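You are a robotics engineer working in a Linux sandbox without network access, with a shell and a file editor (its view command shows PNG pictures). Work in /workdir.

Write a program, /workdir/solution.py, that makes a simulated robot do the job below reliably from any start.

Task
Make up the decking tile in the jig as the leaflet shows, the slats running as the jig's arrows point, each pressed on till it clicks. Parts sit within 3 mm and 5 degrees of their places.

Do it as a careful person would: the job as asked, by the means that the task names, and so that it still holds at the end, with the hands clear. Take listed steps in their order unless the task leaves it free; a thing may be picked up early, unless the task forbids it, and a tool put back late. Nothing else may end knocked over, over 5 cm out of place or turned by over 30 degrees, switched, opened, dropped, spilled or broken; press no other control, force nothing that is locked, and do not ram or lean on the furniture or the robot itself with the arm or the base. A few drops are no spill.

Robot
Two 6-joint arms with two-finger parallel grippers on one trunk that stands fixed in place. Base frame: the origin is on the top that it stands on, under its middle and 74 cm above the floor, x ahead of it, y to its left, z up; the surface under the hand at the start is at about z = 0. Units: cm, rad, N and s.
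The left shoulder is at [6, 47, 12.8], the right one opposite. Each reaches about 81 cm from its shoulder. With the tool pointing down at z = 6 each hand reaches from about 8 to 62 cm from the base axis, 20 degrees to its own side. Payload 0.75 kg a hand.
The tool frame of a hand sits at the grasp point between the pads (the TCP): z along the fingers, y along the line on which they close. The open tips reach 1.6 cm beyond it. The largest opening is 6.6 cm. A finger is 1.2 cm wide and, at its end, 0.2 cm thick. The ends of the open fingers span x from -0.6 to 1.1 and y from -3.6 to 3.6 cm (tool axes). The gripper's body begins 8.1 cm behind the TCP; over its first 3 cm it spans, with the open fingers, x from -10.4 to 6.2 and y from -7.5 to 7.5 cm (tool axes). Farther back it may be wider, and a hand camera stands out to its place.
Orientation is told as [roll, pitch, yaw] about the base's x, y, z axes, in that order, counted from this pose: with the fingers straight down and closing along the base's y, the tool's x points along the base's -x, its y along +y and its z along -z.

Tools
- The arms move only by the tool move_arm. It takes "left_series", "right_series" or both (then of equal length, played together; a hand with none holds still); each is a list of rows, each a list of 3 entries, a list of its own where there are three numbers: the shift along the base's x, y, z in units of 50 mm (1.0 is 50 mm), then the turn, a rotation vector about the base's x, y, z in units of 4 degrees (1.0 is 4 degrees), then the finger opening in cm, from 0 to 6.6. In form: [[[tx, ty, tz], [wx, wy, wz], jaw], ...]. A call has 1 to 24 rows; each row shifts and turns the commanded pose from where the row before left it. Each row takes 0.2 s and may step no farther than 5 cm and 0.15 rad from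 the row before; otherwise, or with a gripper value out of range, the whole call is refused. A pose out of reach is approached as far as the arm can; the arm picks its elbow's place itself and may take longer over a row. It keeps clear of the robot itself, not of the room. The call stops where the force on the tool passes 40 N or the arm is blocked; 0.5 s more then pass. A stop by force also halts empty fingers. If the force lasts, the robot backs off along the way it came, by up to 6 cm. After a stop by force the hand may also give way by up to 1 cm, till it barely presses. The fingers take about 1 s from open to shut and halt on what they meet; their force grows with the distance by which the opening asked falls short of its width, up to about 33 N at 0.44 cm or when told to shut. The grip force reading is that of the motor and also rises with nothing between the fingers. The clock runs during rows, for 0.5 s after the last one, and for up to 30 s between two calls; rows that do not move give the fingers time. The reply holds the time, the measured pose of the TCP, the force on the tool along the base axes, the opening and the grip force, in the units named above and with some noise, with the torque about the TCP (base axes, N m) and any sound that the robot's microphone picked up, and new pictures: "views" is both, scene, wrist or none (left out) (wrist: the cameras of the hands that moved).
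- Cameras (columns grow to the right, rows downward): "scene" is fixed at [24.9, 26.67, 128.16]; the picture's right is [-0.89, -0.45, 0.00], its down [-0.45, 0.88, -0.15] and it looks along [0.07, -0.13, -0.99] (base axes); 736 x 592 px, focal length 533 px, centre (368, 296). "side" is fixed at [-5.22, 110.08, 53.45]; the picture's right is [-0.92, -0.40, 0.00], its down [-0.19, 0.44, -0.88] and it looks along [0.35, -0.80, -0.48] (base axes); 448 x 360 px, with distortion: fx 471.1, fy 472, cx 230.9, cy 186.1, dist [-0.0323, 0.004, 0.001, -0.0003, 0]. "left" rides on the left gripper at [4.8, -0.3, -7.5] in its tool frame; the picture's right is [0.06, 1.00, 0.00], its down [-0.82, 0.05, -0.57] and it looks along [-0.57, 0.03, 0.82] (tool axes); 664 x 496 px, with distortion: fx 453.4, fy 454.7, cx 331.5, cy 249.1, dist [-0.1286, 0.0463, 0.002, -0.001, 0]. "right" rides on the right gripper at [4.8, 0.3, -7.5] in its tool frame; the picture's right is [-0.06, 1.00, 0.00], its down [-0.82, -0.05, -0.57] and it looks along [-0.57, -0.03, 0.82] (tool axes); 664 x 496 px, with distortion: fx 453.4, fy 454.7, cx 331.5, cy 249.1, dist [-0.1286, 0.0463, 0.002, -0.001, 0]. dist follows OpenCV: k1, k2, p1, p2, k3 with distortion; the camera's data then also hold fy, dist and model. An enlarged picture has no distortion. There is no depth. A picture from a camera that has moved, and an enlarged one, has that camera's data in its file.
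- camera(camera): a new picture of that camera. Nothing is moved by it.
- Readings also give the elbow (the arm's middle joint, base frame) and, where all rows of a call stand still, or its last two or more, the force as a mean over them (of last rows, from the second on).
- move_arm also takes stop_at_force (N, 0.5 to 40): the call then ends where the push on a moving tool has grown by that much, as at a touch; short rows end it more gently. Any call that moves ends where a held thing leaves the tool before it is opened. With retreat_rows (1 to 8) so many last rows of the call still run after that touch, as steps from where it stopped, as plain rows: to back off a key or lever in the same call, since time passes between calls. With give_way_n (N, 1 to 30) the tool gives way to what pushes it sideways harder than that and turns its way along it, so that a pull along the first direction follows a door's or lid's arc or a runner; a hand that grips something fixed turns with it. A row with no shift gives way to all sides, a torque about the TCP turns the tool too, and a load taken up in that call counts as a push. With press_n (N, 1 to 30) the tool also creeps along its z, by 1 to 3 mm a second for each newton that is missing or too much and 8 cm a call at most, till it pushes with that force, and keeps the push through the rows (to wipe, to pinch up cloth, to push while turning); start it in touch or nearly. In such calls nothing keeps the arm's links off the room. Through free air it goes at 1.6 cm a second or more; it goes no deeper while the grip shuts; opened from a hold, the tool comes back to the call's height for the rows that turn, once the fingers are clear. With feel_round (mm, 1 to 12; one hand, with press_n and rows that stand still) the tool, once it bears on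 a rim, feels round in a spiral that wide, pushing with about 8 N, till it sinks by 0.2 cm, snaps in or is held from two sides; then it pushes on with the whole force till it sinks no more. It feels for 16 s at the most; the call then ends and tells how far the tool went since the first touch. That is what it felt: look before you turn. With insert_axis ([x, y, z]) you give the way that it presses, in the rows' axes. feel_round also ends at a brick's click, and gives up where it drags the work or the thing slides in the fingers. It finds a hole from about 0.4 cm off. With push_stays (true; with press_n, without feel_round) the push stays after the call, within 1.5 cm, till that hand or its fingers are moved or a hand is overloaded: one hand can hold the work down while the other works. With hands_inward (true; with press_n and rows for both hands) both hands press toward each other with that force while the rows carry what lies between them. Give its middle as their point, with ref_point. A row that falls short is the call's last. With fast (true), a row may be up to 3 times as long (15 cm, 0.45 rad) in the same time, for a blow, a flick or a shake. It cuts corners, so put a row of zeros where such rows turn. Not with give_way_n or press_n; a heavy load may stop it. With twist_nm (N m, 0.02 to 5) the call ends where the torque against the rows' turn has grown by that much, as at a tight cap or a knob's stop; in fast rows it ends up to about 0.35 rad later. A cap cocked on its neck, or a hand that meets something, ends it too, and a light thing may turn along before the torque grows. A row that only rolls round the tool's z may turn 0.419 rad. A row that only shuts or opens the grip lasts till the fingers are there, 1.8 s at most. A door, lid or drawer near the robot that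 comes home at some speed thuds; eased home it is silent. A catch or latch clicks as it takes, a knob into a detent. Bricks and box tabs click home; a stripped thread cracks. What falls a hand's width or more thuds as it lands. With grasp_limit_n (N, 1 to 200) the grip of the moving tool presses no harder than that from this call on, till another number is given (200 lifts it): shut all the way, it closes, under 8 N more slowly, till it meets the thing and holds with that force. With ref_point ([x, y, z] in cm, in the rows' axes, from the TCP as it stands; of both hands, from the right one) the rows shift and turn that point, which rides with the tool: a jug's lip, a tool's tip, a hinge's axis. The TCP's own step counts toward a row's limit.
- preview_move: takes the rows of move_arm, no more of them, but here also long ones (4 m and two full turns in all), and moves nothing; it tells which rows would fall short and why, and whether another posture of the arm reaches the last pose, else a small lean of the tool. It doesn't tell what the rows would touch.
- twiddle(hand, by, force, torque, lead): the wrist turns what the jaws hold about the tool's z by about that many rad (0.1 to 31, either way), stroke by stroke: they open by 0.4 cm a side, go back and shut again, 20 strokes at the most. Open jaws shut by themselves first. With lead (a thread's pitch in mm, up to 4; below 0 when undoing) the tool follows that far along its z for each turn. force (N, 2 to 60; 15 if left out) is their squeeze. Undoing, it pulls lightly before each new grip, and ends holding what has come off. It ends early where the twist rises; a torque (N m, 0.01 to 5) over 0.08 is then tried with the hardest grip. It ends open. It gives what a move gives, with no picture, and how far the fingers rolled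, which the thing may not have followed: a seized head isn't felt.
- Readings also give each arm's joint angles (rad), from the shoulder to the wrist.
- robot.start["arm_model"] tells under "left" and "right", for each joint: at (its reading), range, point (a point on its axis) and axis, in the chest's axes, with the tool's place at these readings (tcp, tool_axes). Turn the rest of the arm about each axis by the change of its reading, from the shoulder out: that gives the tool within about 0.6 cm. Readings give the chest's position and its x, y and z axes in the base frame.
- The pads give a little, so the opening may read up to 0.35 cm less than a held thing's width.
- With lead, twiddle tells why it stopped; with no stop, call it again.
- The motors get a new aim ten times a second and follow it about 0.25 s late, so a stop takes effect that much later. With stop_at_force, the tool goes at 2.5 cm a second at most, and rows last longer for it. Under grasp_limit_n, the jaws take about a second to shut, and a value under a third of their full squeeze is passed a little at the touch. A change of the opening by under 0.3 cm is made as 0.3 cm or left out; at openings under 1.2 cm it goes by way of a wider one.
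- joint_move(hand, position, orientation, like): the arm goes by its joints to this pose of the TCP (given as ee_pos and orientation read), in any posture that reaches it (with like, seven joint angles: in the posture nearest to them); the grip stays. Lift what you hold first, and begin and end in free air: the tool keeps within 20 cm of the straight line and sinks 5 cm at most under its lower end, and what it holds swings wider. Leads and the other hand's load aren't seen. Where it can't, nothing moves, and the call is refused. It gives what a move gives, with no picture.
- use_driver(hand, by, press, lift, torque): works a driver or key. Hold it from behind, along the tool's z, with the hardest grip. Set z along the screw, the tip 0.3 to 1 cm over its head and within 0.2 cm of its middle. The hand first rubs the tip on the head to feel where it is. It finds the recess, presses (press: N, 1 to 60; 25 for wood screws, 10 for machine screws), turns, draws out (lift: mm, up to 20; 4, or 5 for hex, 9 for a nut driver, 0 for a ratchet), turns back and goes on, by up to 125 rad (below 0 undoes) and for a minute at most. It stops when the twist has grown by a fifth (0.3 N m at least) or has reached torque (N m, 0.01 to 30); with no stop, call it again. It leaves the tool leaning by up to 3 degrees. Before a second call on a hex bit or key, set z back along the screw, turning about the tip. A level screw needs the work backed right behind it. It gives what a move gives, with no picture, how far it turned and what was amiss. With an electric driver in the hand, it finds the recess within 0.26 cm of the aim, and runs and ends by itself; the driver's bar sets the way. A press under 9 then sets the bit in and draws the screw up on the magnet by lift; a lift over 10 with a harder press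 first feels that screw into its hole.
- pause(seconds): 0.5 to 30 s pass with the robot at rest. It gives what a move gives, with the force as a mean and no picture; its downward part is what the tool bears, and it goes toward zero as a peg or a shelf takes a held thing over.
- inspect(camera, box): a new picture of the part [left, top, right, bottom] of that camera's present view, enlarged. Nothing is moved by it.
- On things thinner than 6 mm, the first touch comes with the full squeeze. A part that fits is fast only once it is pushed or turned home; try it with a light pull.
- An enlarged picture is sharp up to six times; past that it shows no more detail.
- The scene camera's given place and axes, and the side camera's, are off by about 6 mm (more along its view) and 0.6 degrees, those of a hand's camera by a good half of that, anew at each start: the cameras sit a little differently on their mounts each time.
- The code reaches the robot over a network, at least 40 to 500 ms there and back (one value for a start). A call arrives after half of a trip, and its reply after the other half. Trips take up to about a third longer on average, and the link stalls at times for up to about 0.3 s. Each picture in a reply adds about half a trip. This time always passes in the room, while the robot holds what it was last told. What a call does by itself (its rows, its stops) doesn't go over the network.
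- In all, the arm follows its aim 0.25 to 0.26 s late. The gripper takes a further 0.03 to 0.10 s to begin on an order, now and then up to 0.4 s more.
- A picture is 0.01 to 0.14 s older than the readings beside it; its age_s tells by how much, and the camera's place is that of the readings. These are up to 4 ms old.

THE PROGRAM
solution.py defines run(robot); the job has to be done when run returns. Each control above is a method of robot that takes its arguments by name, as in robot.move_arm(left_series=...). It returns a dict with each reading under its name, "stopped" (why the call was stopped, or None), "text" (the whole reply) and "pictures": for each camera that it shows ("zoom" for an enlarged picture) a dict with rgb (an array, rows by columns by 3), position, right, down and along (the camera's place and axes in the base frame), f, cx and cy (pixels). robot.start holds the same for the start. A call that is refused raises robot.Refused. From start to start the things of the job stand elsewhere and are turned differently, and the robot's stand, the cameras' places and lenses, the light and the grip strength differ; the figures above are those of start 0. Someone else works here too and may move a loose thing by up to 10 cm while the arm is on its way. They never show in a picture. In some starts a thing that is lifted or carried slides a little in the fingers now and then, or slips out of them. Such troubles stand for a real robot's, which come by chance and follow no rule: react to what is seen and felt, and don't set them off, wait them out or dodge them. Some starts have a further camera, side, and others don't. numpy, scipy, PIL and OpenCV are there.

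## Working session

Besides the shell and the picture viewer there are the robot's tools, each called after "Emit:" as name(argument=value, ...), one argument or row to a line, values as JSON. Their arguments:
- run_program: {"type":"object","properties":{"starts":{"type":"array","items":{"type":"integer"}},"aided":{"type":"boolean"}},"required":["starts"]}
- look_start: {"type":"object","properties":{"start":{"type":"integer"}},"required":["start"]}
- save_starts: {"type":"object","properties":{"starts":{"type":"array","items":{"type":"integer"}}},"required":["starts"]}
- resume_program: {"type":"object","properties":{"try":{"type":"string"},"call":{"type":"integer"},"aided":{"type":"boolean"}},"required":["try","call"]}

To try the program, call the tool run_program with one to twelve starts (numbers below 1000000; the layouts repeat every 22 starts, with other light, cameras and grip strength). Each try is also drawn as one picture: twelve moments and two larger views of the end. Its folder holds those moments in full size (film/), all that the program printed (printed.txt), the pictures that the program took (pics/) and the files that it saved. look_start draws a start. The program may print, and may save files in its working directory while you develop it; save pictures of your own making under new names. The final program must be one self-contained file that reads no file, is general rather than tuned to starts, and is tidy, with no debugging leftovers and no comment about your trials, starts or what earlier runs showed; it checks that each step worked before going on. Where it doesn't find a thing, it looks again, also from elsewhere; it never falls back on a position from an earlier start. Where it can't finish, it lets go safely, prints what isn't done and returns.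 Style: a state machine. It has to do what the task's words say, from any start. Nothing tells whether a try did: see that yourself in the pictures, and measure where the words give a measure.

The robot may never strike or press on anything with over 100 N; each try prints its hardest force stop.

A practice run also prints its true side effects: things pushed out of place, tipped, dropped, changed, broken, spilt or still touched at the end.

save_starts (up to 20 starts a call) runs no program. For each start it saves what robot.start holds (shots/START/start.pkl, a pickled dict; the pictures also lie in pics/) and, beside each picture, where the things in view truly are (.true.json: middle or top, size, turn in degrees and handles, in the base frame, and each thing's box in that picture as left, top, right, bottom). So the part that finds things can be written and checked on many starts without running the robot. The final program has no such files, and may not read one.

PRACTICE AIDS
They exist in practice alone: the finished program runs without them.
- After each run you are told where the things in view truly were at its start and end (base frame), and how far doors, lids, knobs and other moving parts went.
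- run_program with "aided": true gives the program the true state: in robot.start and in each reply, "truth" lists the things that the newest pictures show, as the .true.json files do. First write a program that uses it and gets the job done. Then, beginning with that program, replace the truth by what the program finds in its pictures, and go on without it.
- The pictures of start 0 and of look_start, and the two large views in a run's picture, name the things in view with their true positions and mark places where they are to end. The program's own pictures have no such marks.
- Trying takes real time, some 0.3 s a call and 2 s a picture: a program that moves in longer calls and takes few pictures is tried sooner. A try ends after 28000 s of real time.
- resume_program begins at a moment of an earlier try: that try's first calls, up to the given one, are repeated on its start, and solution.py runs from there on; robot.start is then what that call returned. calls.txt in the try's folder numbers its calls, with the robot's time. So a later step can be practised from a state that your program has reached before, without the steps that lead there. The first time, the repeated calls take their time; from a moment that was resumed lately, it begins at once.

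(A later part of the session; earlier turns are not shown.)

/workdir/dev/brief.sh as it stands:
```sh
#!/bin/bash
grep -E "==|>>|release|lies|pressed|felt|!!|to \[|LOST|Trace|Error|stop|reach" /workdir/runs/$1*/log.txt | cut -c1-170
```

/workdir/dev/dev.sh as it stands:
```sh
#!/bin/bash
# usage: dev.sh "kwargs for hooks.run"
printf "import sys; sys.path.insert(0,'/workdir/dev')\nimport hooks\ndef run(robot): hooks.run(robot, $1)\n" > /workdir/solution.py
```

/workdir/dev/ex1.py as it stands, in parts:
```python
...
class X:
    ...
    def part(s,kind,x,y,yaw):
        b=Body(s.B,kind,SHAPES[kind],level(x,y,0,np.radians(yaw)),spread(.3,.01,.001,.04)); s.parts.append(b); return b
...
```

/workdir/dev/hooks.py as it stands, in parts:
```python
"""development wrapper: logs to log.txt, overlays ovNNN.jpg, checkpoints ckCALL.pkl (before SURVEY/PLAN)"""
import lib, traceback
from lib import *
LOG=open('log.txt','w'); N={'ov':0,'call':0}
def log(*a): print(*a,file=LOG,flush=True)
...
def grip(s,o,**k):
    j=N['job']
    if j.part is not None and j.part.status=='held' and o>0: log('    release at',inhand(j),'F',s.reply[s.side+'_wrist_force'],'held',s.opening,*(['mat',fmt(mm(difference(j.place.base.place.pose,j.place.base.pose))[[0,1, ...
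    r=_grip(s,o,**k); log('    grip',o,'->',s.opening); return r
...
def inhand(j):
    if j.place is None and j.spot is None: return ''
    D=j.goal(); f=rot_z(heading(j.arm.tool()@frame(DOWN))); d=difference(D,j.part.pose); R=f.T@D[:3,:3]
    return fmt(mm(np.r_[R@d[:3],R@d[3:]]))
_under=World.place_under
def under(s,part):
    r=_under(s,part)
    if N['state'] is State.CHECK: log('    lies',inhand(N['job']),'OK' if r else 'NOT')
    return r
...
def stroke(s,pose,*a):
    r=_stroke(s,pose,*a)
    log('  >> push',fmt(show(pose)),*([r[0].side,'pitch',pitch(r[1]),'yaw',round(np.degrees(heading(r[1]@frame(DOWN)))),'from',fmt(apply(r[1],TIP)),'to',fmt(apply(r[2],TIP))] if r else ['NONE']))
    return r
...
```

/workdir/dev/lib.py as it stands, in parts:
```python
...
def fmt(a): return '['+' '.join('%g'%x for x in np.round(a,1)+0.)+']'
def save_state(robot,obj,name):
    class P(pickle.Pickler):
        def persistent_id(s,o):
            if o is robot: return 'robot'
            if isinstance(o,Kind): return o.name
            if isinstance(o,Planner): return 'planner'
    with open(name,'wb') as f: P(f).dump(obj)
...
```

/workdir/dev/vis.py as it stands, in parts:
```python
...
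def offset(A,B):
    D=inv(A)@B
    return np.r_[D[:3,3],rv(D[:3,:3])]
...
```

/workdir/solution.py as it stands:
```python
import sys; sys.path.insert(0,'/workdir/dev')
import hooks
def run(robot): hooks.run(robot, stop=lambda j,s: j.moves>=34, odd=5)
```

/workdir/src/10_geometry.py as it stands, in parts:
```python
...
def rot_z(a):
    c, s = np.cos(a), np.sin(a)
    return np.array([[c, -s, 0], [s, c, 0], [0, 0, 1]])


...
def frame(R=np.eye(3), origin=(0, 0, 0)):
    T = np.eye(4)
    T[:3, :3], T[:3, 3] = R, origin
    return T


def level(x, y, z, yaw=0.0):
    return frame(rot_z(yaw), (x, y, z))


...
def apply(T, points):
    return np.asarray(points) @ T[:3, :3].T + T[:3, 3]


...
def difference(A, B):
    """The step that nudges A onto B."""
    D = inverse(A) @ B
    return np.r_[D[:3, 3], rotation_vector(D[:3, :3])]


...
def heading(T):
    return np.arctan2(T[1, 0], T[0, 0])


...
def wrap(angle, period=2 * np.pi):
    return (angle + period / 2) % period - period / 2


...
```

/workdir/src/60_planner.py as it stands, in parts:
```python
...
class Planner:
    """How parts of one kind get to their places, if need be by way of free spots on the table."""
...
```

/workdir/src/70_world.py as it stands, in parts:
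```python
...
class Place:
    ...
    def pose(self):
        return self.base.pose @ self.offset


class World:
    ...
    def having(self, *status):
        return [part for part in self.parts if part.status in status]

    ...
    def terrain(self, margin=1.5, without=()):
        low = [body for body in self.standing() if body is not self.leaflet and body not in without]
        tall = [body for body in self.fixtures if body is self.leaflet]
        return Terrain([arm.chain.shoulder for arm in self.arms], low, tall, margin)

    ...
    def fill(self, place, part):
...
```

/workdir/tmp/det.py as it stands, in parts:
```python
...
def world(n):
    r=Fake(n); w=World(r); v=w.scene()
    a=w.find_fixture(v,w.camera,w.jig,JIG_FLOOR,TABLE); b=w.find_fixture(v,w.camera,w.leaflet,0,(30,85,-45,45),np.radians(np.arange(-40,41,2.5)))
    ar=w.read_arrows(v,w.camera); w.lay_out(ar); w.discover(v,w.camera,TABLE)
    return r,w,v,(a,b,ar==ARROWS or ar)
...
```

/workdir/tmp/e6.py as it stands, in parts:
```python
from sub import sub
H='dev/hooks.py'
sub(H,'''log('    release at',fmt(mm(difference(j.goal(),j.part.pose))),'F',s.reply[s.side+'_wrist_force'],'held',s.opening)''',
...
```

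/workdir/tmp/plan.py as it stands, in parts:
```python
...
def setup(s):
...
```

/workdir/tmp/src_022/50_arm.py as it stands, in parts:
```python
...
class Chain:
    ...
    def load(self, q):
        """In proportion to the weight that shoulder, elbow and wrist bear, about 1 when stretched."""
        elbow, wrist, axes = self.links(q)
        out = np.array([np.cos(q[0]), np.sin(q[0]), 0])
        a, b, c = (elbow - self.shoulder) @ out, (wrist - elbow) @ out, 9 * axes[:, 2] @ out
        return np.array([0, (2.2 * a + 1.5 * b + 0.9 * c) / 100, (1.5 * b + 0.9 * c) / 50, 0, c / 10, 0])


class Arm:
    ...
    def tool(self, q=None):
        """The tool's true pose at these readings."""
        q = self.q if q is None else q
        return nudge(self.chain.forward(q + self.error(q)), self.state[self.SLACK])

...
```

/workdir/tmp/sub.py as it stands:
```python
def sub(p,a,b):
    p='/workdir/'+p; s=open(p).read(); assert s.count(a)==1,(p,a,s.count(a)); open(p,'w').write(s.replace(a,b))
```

```bash
cd /workdir; ls -la --time-style=full-iso runs/023_start0/log.txt runs/023_start3/log.txt; dev/brief.sh 023_start0
```

```text
-rw-r--r-- 1 agent agent 23443 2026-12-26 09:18:17.933251810 +0000 runs/023_start0/log.txt
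-rw-r--r-- 1 agent agent 30114 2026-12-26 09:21:34.717260110 +0000 runs/023_start3/log.txt
  == joiner0 [36.9 43.6 0 26 0] left pitch 0 off [0 0 0.1] 
    to [37.7 9.9 0.9 -0.4 0.2]
    release at [-0.2 0.9 7.1 0.4 -0.2 -0.1] F [-4.3, 4.9, 0.4] held 4.93
    lies [-0.5 0 0.6 -0.3 0.2 0] OK
  == mat2 [34.5 59.1 0 75.7 0] left pitch 0 off [0 0 0.3] 
    to [31.5 16.2 1.4 89.6 0.2]
    felt to [-0.1 0.3 0.4 0.1 0.2 -0.1] False
    release at [-0.8 1.1 0.4 0.4 0.3 -0.1] F [2.8, -3.1, 2.2] held 1.29
    lies [-0.8 1.5 0.2 -0.6 0.3 -0.4] OK
  == mat3 [16.7 27.5 0 59.4 0] left pitch 0 off [0 0 0.3] 
    to [31.4 3.6 1.4 -0.4 0.2]
    felt to [-0.2 0 12.2 -0.3 0.3 0.2] False
    #78 stopped in row 3 (left hand): it sank and bears again, or is held from two sides the left tool went since the first touch: [0.03, 0.02, -1.08]
    felt to [-0.8 -0.2 0.3 -0.1 1.6 0.3] False
    release at [-1 -0.4 0.5 0 1.7 0.1] F [2.9, -5.6, -4.8] held 1.29
    lies [-1.3 -0.4 0.4 -0.3 -0.2 0.1] OK
  == mat4 [41.6 29.9 0 4 0] left pitch 0 off [0 0 0.3] 
    to [44.1 16.1 1.4 -0.4 0.2]
    felt to [-0.4 -0.2 0.7 0.1 0 0.3] False
    release at [-1.5 -0.7 0.5 -0.1 0.2 0.1] F [4.3, -4.0, 2.8] held 1.29
    lies [-2.1 -0.8 1.1 -0.3 -0.1 0.1] OK
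  == mat1 [60.7 47.6 0 55.2 0] left pitch 10 off [0 0 0.4] 
    to [44 3.6 1.4 89.6 0.2]
    felt to [-1.2 0.9 0.6 -0.1 0.1 -0.1] False
    release at [-1.2 0.9 0.4 0.2 0.1 -0.1] F [4.5, -6.4, 3.9] held 1.29
    lies [-0.9 1.1 0.5 -0.3 0.2 0] OK
  == pale8 [17.9 9.4 0 88 0] left pitch 0 off [0 0 0.4] 
    to [31.5 16.2 2.9 89.6 0.2]
    release at [0.8 -1.1 8.8 -0.6 0.1 0.2] F [-4.0, 5.2, -1.4] held 3.53 mat [-1 -0.4 0.5]
    lies [-1.1 0.1 2.1 0.1 0.4 -0.5] OK
    pressed 26 [-1.3 -1.3 17.4] [-4.6, 6.1, 25.3] True
  == pale5 [44.6 -12.6 0 76.9 0] right pitch 10 off [0 0 0.4] 
    to [31.4 3.5 2.9 -0.4 0.2]
    release at [0.4 -0.4 8.8 -0.3 -0.4 -0.1] F [-3.9, -7.7, -0.2] held 3.53 mat [-0.1 -1.3 -0.1]
    lies [-0.8 0 2.5 0.1 0.3 1] OK
    pressed 26 [0.4 3.7 18.3] [-3.9, -4.1, 29.1] True
  == pale6 [52.1 -12.2 0 84 0] right pitch -30 off [0 0 0.6] 
    to [44 3.6 2.9 89.6 0.2]
    release at [-0.3 0 8.2 -0.7 -0.8 -0.4] F [0.7, 1.7, 1.8] held 3.53 mat [-0.7 -1.2 0]
    lies [-0.5 0.4 1.5 -0.5 0.1 0.2] OK
    pressed 26 [8.7 -6.3 20.1] [-6.0, -5.2, 24.5] True
  == pale7 [5 -24.6 0 44.9 0] right pitch -38 off [-1.5 0 0.7] 
    #206  right hand out of reach, approached as far as the arm can: row 1 (row 1: the arm would meet the robot's body; short by 0.3 cm and 0.017 rad)
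    to [20 12.5 0 -90 0]
    release at [-0.6 -0.7 1.7 0 -0.2 -0.5] F [-1.1, -3.9, 1.5] held 3.5
  == pale7 [19.7 12.3 0 -90.3 0] left pitch 0 off [0 0 0.4] 
    to [44.2 16.1 2.9 -0.3 0.3]
    release at [0.4 -0.4 8.9 0.1 0 -0.1] F [-5.9, 4.2, -1.3] held 3.57 mat [1.2 0.4 0]
    lies [-1.6 -0.2 2.4 0.1 0 -0.1] OK
    pressed 26 [0 -0.8 17.1] [-5.1, 3.5, 29.0] True
  == dark10 [24 -27.2 0 108.3 0] right pitch 0 off [0 0 0.8] 
    to [31.4 -0.4 2.9 179.6 0.2]
    release at [0 -0.5 11.7 0.2 -0.6 0] F [-5.3, -11.4, -2.4] held 3.5 mat [-0.1 0.9 0]
    lies [-1.8 0.4 4.1 -0.1 1.8 -0.2] NOT
  !! CHECK -> PLAN
  == dark10 [31.5 -0.4 3.3 179.4 2] left pitch 0 off [0 0 0.8] PERCHED
    pressed 26 [1.5 -3.9 17.4] [-1.2, 1.9, 29.3] True
  == dark11 [33 -13.3 0 78.1 0] right pitch 20 off [0 0 0.9] 
    to [39.9 3.6 2.9 89.6 0.2]
    release at [-0.6 -0.4 12.1 -1.1 0.8 0] F [-5.9, -8.1, -0.1] held 3.5 mat [-1.2 -0.4 -0.1]
    lies [-0.2 0.1 2.3 -0.5 0.1 -0.2] OK
    pressed 26 [6.3 -4.3 19.6] [-1.1, -4.8, 28.7] True
  == dark15 [25.6 -12.5 0 93 0] left pitch 20 off [0 0 0.9] 
    to [27.4 16.2 2.9 89.6 0.2]
    release at [-0.8 -0.2 11.8 0 0.5 -0.1] F [0.9, -2.3, 2.0] held 3.5 mat [1.2 -1.1 -0.3]
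    lies [0 0 0 0.2 -1.7 -0.2] OK
    pressed 26 [-3 -1 17.4] [-3.2, 5.4, 26.4] True
  == dark12 [41.1 -33.3 0 90.5 0] right pitch -10 off [0 0 0.8] 
    to [20 0 0 90 0]
    release at [0.6 0.2 -1.4 0 0.3 0] F [0.5, 0.9, 2.6] held 3.53
  == dark12 [20 0.1 0 90.5 0] left pitch -10 off [0 0 0.8] 
    #335 stopped in row 1 (left hand): the held thing left the tool
  !! CARRY -> SURVEY
  == dark12 [19.4 -0.1 0 85 0] left pitch 10 off [0 0 0.8] 
  !! APPROACH -> SURVEY
  == dark12 [20.2 -8.8 0 82.1 0] left pitch -10 off [0 0 0.8] 
    to [35.7 16.2 2.9 89.2 0.2]
    release at [-0.6 -0.7 11.7 0.2 0.1 -0.5] F [1.4, -1.2, 2.7] held 3.5 mat [-0.7 -1.6 0]
    lies [1 0.2 1.7 0.1 1.5 -0.4] OK
    pressed 26 [-0.9 0.2 18] [-6.4, 6.5, 27.5] True
  == dark13 [51.1 -30.9 0 107 0] right pitch -10 off [0 0 0.8] 
    to [20 -2.5 0 90 0]
    release at [0.2 0.8 2.2 0 0.2 0.1] F [0.1, 0.2, 2.0] held 3.53
  == dark13 [20 -2.7 0 90.4 0] left pitch -10 off [0 0 0.8] 
    to [31.5 7.8 2.9 -180 0.2]
    release at [-0.3 -0.8 11.2 -0.1 -0.1 -0.4] F [5.1, -10.8, -1.4] held 3.5 mat [0.8 -0.2 0.5]
    lies [-3.8 -0.5 7.7 0.2 0.9 -0.2] NOT
  !! CHECK -> PLAN
  == dark13 [31.1 7.7 3.7 179.9 0.8] left pitch 0 off [0 0 0.8] PERCHED
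    to [44.1 12 2.9 179.6 0.2]
    release at [-0.6 0.5 12.5 -0.1 -0.1 0.3] F [-9.4, 8.5, -1.8] held 3.5 mat [-0.1 0.8 -0.1]
    lies [-1.1 1 7.5 0.5 0.3 0.5] NOT
  !! CHECK -> PLAN
```

```bash
cd /workdir; dev/brief.sh 023_start3
```

```text
  == joiner0 [50.9 36.2 0 50.3 0] left pitch 0 off [0 0 0.1] 
    to [37.1 10.1 0.9 90.3 0.1]
    release at [-0.6 1 9 0.7 -0.8 0.1] F [-2.0, 1.7, 0.5] held 4.91
    lies [-0.8 -0.5 1.4 -0.1 0.4 0] OK
  == mat1 [22.6 50.9 0 13.6 0] left pitch 0 off [0 0 0.3] 
    to [43.3 16.4 1.4 0.3 0.1]
    felt to [0.3 0.2 0 0.1 0 0.1] False
    release at [-0.5 -1 0.4 -0.4 0 0] F [2.4, -1.7, 2.6] held 1.3
    lies [-1.1 -0.9 0.9 -0.4 0.3 -0.1] OK
  == mat2 [14.7 27.7 0 92.2 0] left pitch 0 off [0 0 0.3] 
    to [30.8 16.4 1.4 90.3 0.1]
    felt to [-1.2 1.5 1.1 0.5 0.3 -0.2] False
    release at [-1 1.5 1.1 0.6 0.2 -0.2] F [-0.6, 0.9, -2.1] held 1.3
    lies [-0.8 1.6 0.7 -0.2 -0.1 -0.2] OK
  == mat3 [49.5 58 0 99.6 0] left pitch 0 off [0 0 0.3] 
    to [30.8 3.8 1.4 -179.7 0.1]
    felt to [-1.4 0.4 0.6 -0.1 0.2 -0.1] False
    release at [-1.4 0.1 0.7 -0.2 0.4 0] F [0.4, -0.9, 3.3] held 1.3
    lies [-1.3 0.1 0.5 0.1 0 0.1] OK
  == mat4 [29.9 33 0 91 0] left pitch 10 off [0 0 0.4] 
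    to [43.4 3.9 1.4 90.3 0.1]
    felt to [-1.2 1.8 6.5 0.5 0.4 -0.2] False
    #126 stopped in row 3 (left hand): it sank and bears again, or is held from two sides the left tool went since the first touch: [-0.11, 0.04, -0.61]
    felt to [0 1.2 0.4 0.4 0.3 0] False
    release at [-0.5 1.1 0.9 0.4 0.4 0] F [0.3, 0.4, -6.0] held 1.3
    lies [-0.3 1.1 0.7 -0.1 0 -0.1] OK
  == pale5 [31.6 -30 0 79.5 0] right pitch 10 off [0 0 0.4] 
    to [30.8 3.7 2.9 -179.9 0.1]
    release at [0.1 -0.2 4.2 -0.7 -0.7 -0.2] F [-4.9, -11.9, 0.0] held 3.52 mat [-0.3 -1.4 -0.1]
    lies [-1.1 0.1 3.2 0.1 -0.1 -0.3] OK
    pressed 26 [2.5 4.7 18.8] [-2.7, -2.0, 30.4] True
  == pale6 [43.8 -15 0 90.8 0] right pitch -30 off [0 0 0.6] 
    to [43.4 3.9 2.9 90.3 0.1]
    release at [1.3 -1.1 9.3 -1 0.2 -0.5] F [11.9, 12.1, -1.4] held 3.5 mat [-0.2 -0.9 -0.2]
    lies [-1.3 0 1.8 0 0.4 -0.3] OK
    pressed 26 [10 -5.1 20.6] [-4.7, -5.4, 25.4] True
  == pale7 [38.1 -15.3 0 92 0] right pitch 10 off [0 0 0.4] 
    #189 stopped in row 1 (right hand): the held thing left the tool
  !! CARRY -> SURVEY
  == pale7 [38 -15.3 0 84.9 0] right pitch 10 off [0 0 0.4] 
    to [17.5 -7.5 0 22.5 0]
    release at [-0.6 0.1 1.7 0.5 -0.2 0] F [1.6, 1.6, 5.2] held 3.52
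  == pale7 [17.6 -7.7 0 22.3 0] left pitch 10 off [0 0 0.4] 
    #215 stopped in row 1 (left hand): the held thing left the tool
  !! CARRY -> SURVEY
  == pale7 [17.9 -7.9 0 25.7 0] left pitch 10 off [0 0 0.4] 
    to [30.8 16.4 2.9 90.2 0.1]
    release at [-0.3 -0.5 9.4 -0.1 0.5 -0.1] F [-1.4, -0.2, 1.9] held 3.49 mat [1.1 -0.3 -0.2]
    lies [-1 -0.1 2.5 0 -0.5 -0.2] OK
    pressed 26 [-3.4 -2.3 17.4] [-1.4, 3.7, 28.0] True
  == pale8 [22.1 -21.6 0 95 0] right pitch 10 off [0 0 0.4] 
    to [17.5 -7.5 0 22.5 0]
    release at [0.1 -0.3 1.4 -0.1 -0.2 0.3] F [0.9, 1.2, 3.8] held 3.52
  == pale8 [17.6 -7.7 0 22.7 0] left pitch 10 off [0 0 0.4] 
    to [43.3 16.4 2.9 0 0.1]
    release at [0.5 -0.1 9.3 0.6 -0.7 0.2] F [-0.8, 2.0, 1.4] held 3.52 mat [1.5 0.1 0]
    lies [-2 -0.2 2.6 -0.1 -0.3 0.3] OK
    pressed 26 [1.9 -0.8 17.2] [-5.9, 5.1, 26.9] True
  == dark11 [29.6 -14.4 0 85.2 0] right pitch 0 off [0 0 0.8] 
    to [30.9 -0.3 2.9 0.3 0.1]
    release at [-0.6 0.7 11.1 -0.1 0.3 0.1] F [0.4, -0.2, 2.6] held 3.49 mat [0.2 -0.1 -0.5]
    lies [-1.5 0.7 2.9 -0.5 -0.2 0.3] OK
    pressed 26 [2.2 0.6 17.3] [-3.5, -7.1, 27.6] True
  == dark10 [18 5.7 0 103.8 0] left pitch 0 off [0 0 0.8] 
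    to [26.7 16.2 2.9 90.2 0.1]
    release at [-0.2 -0.5 12.3 0.7 -0.3 -0.1] F [4.2, -6.4, -3.1] held 3.49 mat [0 -1.4 0.1]
    lies [-0.5 0.5 2.3 -0.2 0.9 -0.2] OK
    pressed 26 [-1.2 0.3 17.5] [-4.4, 5.6, 27.9] True
  == dark12 [50.4 -30.5 0 107.4 0] right pitch 20 off [0 0 0.9] 
    to [39.3 3.8 2.9 -89.7 0.1]
    release at [-0.1 -0.4 11.9 -0.2 0.5 0] F [5.2, 6.6, -2.4] held 3.49 mat [-0.5 -0.6 0]
    lies [-1 0.4 3.2 -0.5 0.2 0.3] OK
    pressed 26 [5.3 -3.7 19.9] [-1.9, -2.9, 26.6] True
  == dark13 [52.7 -5.1 0 55.5 0] right pitch -20 off [-1.5 0 0.9] 
    to [17.5 10 0 112.5 0]
    release at [-1.3 1.2 1.5 -0.1 0 0.4] F [-0.6, -3.7, 3.6] held 3.5
  == dark13 [17.3 9.9 0 113 0] left pitch 0 off [0 0 0.8] 
    to [34.9 16.4 2.9 90.3 0.1]
    release at [0.4 0 12.2 0.1 0.4 -0.2] F [1.6, -1.0, 3.2] held 3.52 mat [-0.4 -1.5 0.1]
    lies [0.1 -0.1 2.2 -0.2 1.3 0.3] OK
    pressed 26 [0.4 -0.4 17] [-6.5, 5.6, 26.8] True
  == dark14 [67.2 -18.4 0 44.4 0] right pitch -38 off [0 0 1.1] 
    to [47.4 3.9 2.9 90.5 0.1]
    release at [0.3 0.8 10.9 -0.3 0.2 0.1] F [2.3, 1.7, 1.7] held 3.5 mat [0.6 1 0]
    lies [-1 0.5 1.9 0.1 0.6 0.1] OK
    pressed 26 [7.1 -7.4 21.1] [-2.4, -2.0, 24.7] True
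  == dark15 [70.1 -31.3 0 142.4 0] right pitch -38 off [-1.5 0 1.1] 
    to [25 -7.5 0 -22.5 0]
    release at [-0.1 1.8 0.6 -0.1 0.3 -0.1] F [2.4, 0.6, 3.7] held 3.49
  == dark15 [24.9 -7.7 0 -22.8 0] left pitch -10 off [0 0 0.8] 
    to [30.9 7.9 2.9 0.3 0.1]
    release at [-0.4 -0.8 11.4 -0.6 -0.3 0.2] F [-3.3, 5.4, -1.2] held 3.52 mat [0.4 0 0.1]
    lies [1.9 -3.4 8.8 8.4 0.3 0.1] NOT
  !! CHECK -> PLAN
  == dark15 [31 7.6 3.8 0.4 8.5] left pitch 0 off [0 0 0.8] PERCHED
    to [43.5 12.4 2.9 0.5 0.1]
    release at [0.3 -0.7 10.5 0.1 0.5 -0.1] F [-8.9, 6.2, -1.0] held 3.58 mat [0.8 0.6 0.2]
    lies [-1.6 0.8 2.8 -0.1 0.3 0] OK
    pressed 26 [2.3 -2.3 17] [-5.0, 3.9, 28.5] True
  >> push [7.6 -14.5 0 89 0] right pitch 30 yaw -15 from [2.9 -19.4 0.7] to [10.6 -17.1 0.7]
  == dark9 [13.1 -12.2 0 104.3 0] right pitch 20 off [0 0 0.9] 
    to [15 5 0 180 0]
    release at [0.7 2.2 1.5 0.1 0.1 0.1] F [0.3, 1.7, 2.9] held 3.5
  == dark9 [15 5.2 0 179.6 0] left pitch 10 off [0 0 0.8] 
    to [43.4 20.6 2.9 -179.5 0.2]
    release at [-0.8 0.4 11.9 -0.7 -0.6 0.2] F [6.9, -5.5, -1.9] held 3.5 mat [1 0.6 -0.1]
    lies [-1.6 -0.1 3.8 0.2 0 0.1] OK
    pressed 26 [0.1 -0.9 17.7] [-10.0, 6.8, 26.1] True
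  >> push [8.8 -30.9 0 83 0] right pitch -25 yaw 150 from [4.7 -26.3 0.7] to [12.9 -27.3 0.7]
  == dark16 [13.5 -31.7 0 47.7 0] right pitch 0 off [0 0 0.8] 
    to [20 -5 0 90 0]
    release at [-0.4 -0.5 1.1 -0.2 -0.2 0] F [0.7, 0.8, 4.6] held 3.52
  == dark16 [20 -5 0 90 0] left pitch 10 off [0 0 0.8] 
    to [30.8 7.9 2.9 0.3 0.1]
    release at [-0.2 -1.8 11.5 -0.3 -0.5 -0.3] F [1.9, -4.0, -5.0] held 3.5 mat [0.5 -0.4 -0.2]
    lies [-1.7 0 2.9 0 -0.3 0.3] OK
    pressed 26 [0.4 -1.2 17.3] [-4.2, 6.7, 27.1] True
```

View /workdir/runs/023_start3/film.png

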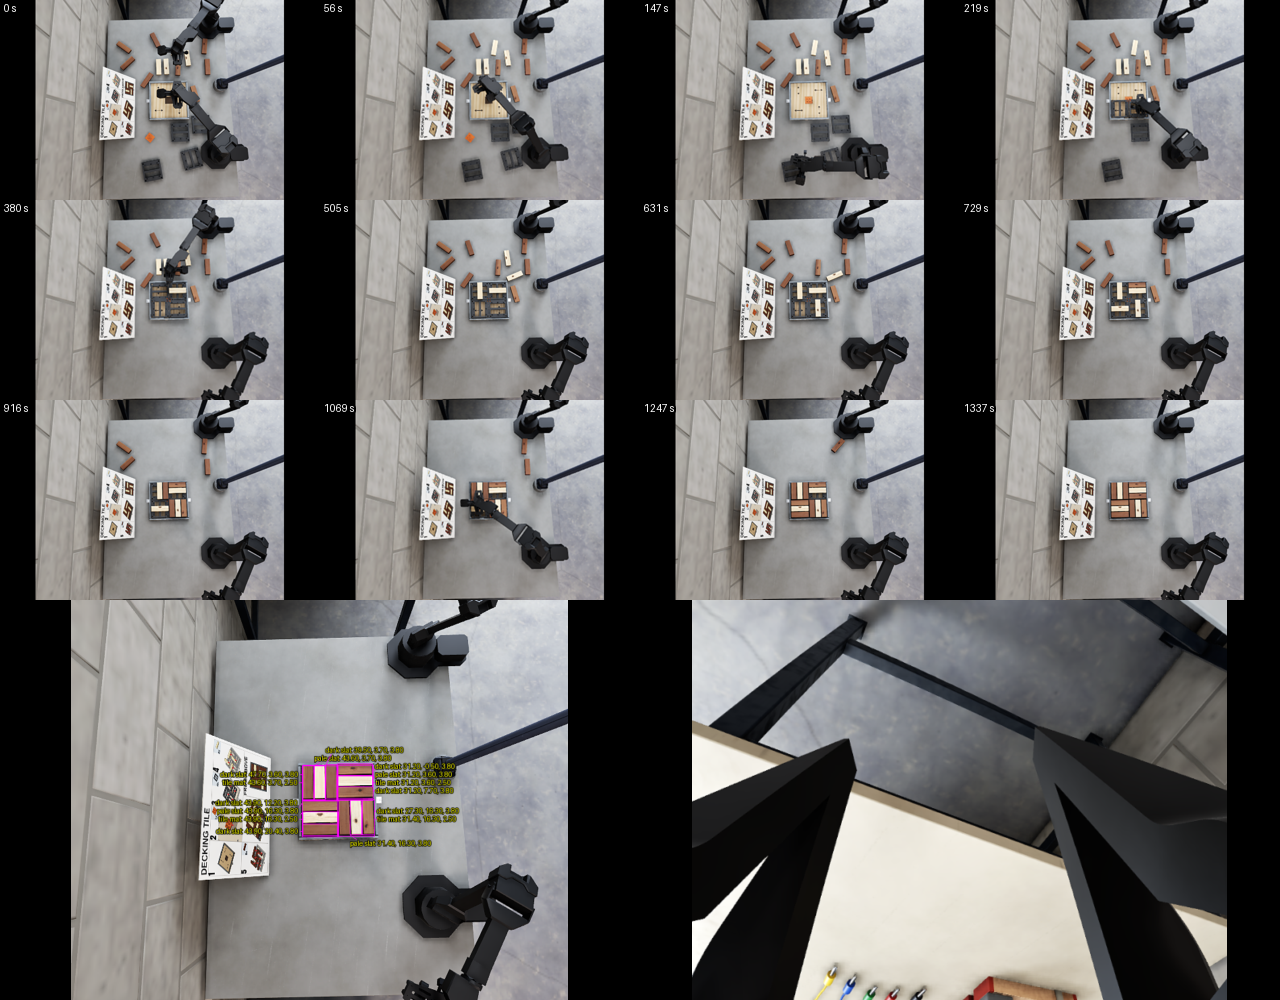

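```bash
cd /workdir; tail -3 runs/023_start3/log.txt; df -h . | tail -1; free -g | head -2; du -sh runs/023_start3 runs; python - <<'EOF'
import json,glob
f=sorted(glob.glob('/workdir/shots/0/pics/*true.json'))[0]; print(f); print(json.dumps(json.load(open(f)))[:900])
EOF
```

```text
    pressed 26 [0.4 -1.2 17.3] [-4.2, 6.7, 27.1] True
SURVEY #546 t=1205 call=1118 sim=1327
FINISH #546 t=1205 call=1118 sim=1327
/dev/vda        252G  2.8G   79G   4% /
               total        used        free      shared  buff/cache   available
Mem:               3           0           3           0           0           3
116M	runs/023_start3
973M	runs
/workdir/shots/0/pics/000_left.true.json
{"time_s": 0.0, "things": [{"name": "corner joiner", "centre": [36.5, 43.6, 0.9], "size": [5.0, 5.0, 1.8], "yaw": -63.0, "tilt": 0, "foot_top_z": [0.0, 1.8], "box": [508, 35, 586, 125]}, {"name": "tile mat", "centre": [34.1, 58.9, 1.1], "size": [12.4, 12.4, 2.2], "yaw": 76.0, "tilt": 0, "foot_top_z": [0.0, 2.2], "box": [626, 47, 672, 131]}, {"name": "tile mat", "centre": [16.4, 27.3, 1.1], "size": [12.4, 12.4, 2.2], "yaw": -120.0, "tilt": 0, "foot_top_z": [0.0, 2.2]}, {"name": "tile mat", "centre": [41.3, 31.1, 1.1], "size": [12.4, 12.4, 2.2], "yaw": 5.0, "tilt": 0, "foot_top_z": [0.0, 2.2], "box": [297, 49, 475, 214]}, {"name": "tile mat", "centre": [60.2, 47.6, 1.1], "size": [12.4, 12.4, 2.2], "yaw": 56.0, "tilt": 0, "foot_top_z": [0.0, 2.2], "box": [438, 263, 603, 370]}, {"name": "dark slat", "centre": [25.5, -12.3, 0.9], "size": [12.0, 3.6, 1.8], "yaw": -87.0, "tilt": 0, "foot_top_z"
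```

```bash
cd /workdir/tmp; cat > mem.py <<'EOF'
import resource
def m(t): print(t,resource.getrusage(resource.RUSAGE_SELF).ru_maxrss//1024,'MB')
from plan import *
m('import')
r,w,v,ok=world(3); m('det')
w=setup(3); kind=DARK
for pc in [q for q in w.places if q.kind is MAT]:
    p=[q for q in w.parts if q.kind is MAT and q.status=='loose'][0]; p.put(pc.pose,FIXED); w.fill(pc,p)
places=[p for p in w.places if p.kind is kind]
te=w.terrain(); m('terrain')
pl=Planner(te,w.arms,kind,[p.pose for p in places],np.zeros((len(places),2))); m('planner')
p=min(w.having('loose'),key=lambda p:p.pose[0,3]); pl.stroke(p.pose,te,1); m('stroke')
EOF
python mem.py; free -m
```

```text
import 46 MB
det 119 MB
terrain 119 MB
planner 190 MB
stroke 190 MB
               total        used        free      shared  buff/cache   available
Mem:            3987         425        3377          13         411        3561
Swap:              0           0           0
```

```bash
cd /workdir/tmp && cat > e7.py <<'EOF'
from sub import sub
H='dev/hooks.py'
sub(H,'import lib, traceback\n',"import os; os.environ['OMP_NUM_THREADS']=os.environ['OPENBLAS_NUM_THREADS']='1'\nimport lib, traceback\n")
sub(H,"LOG=open(","cv2.setNumThreads(1)\nLOG=open(")
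sub(H,'''log('    release at',inhand(j),''','''log('    release at',inhand(j),truly(j),''')
sub(H,'''log('    lies',inhand(N['job']),''','''log('    lies',inhand(N['job']),truly(N['job']),''')
sub(H,'''_under=World.place_under''','''def truly(j):
    e=true_error(j)
    return '' if e is None else 'TRUE'+fmt(e)
_line_up=Job.line_up
def line_up(s,h,slack):
    if 'truth' in s.arm.reply and s.part.kind in (PALE,DARK): keep(s,'lu%d.pkl'%s.robot.n,h)
    return _line_up(s,h,slack)
Job.line_up=line_up
_check=Job.check
def check(s):
    if 'truth' in s.arm.reply and s.part.kind in (PALE,DARK): keep(s,'ch%d.pkl'%s.robot.n,0)
    return _check(s)
Job.check=check
_gr=Job.grip
def jgrip(s):
    N['pick']=s.robot.n; return _gr(s)
Job.grip=jgrip
def keep(j,name,h): save_state(j.robot,(j,h),name)
_under=World.place_under''')
open('/workdir/dev/lib.py','a').write('''
NAMES={'joiner':'corner joiner','mat':'tile mat','pale slat':'pale slat','dark slat':'dark slat'}
def true_pose(truth,body):
    k=body.kind; c=apply(body.pose,(0,0,1.1 if k is MAT else .9)); c=[(np.linalg.norm(t['centre']-c),t) for t in truth if t['name']==NAMES[k.name]]
    if not c: return None
    d,t=min(c,key=lambda o:o[0])
    if d>2.5: return None
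    yaw=heading(body.pose)+wrap(np.radians(t['yaw'])-heading(body.pose),2*np.pi/k.shape.symmetry)
    return level(*t['centre'][:2],t['centre'][2]-(1.1 if k is MAT else .9),yaw)
def true_error(j):
    tr=j.arm.reply.get('truth')
    if not tr or j.place is None or j.place.base is j.world.jig: return None
    if isinstance(tr,dict): tr=tr['things']
    A,B=true_pose(tr,j.place.base),true_pose(tr,j.part)
    if A is None or B is None: return None
    D=A@j.place.offset@j.turn; d=difference(D,B); R=rot_z(heading(j.arm.tool()@frame(DOWN))).T@D[:3,:3]
    return np.r_[10*R@d[:3],np.degrees(d[5])]
''')
EOF
python e7.py; cd ..; python - <<'EOF'
import pickle
d=pickle.load(open('/workdir/surv/3.pkl','rb')); print(type(d['truth']),d['truth'][0])
EOF
dev/dev.sh "stop=lambda j,s: j.moves>=38, odd=8"; cd tmp; python -c "
import sys; sys.path.insert(0,'/workdir/dev'); import hooks"; rm -f log.txt
```

```text
<class 'list'> {'name': 'corner joiner', 'centre': [51.3, 35.8, 0.9], 'size': [5.0, 5.0, 1.8], 'yaw': -40.0, 'tilt': 0, 'foot_top_z': [0.0, 1.8]}
```

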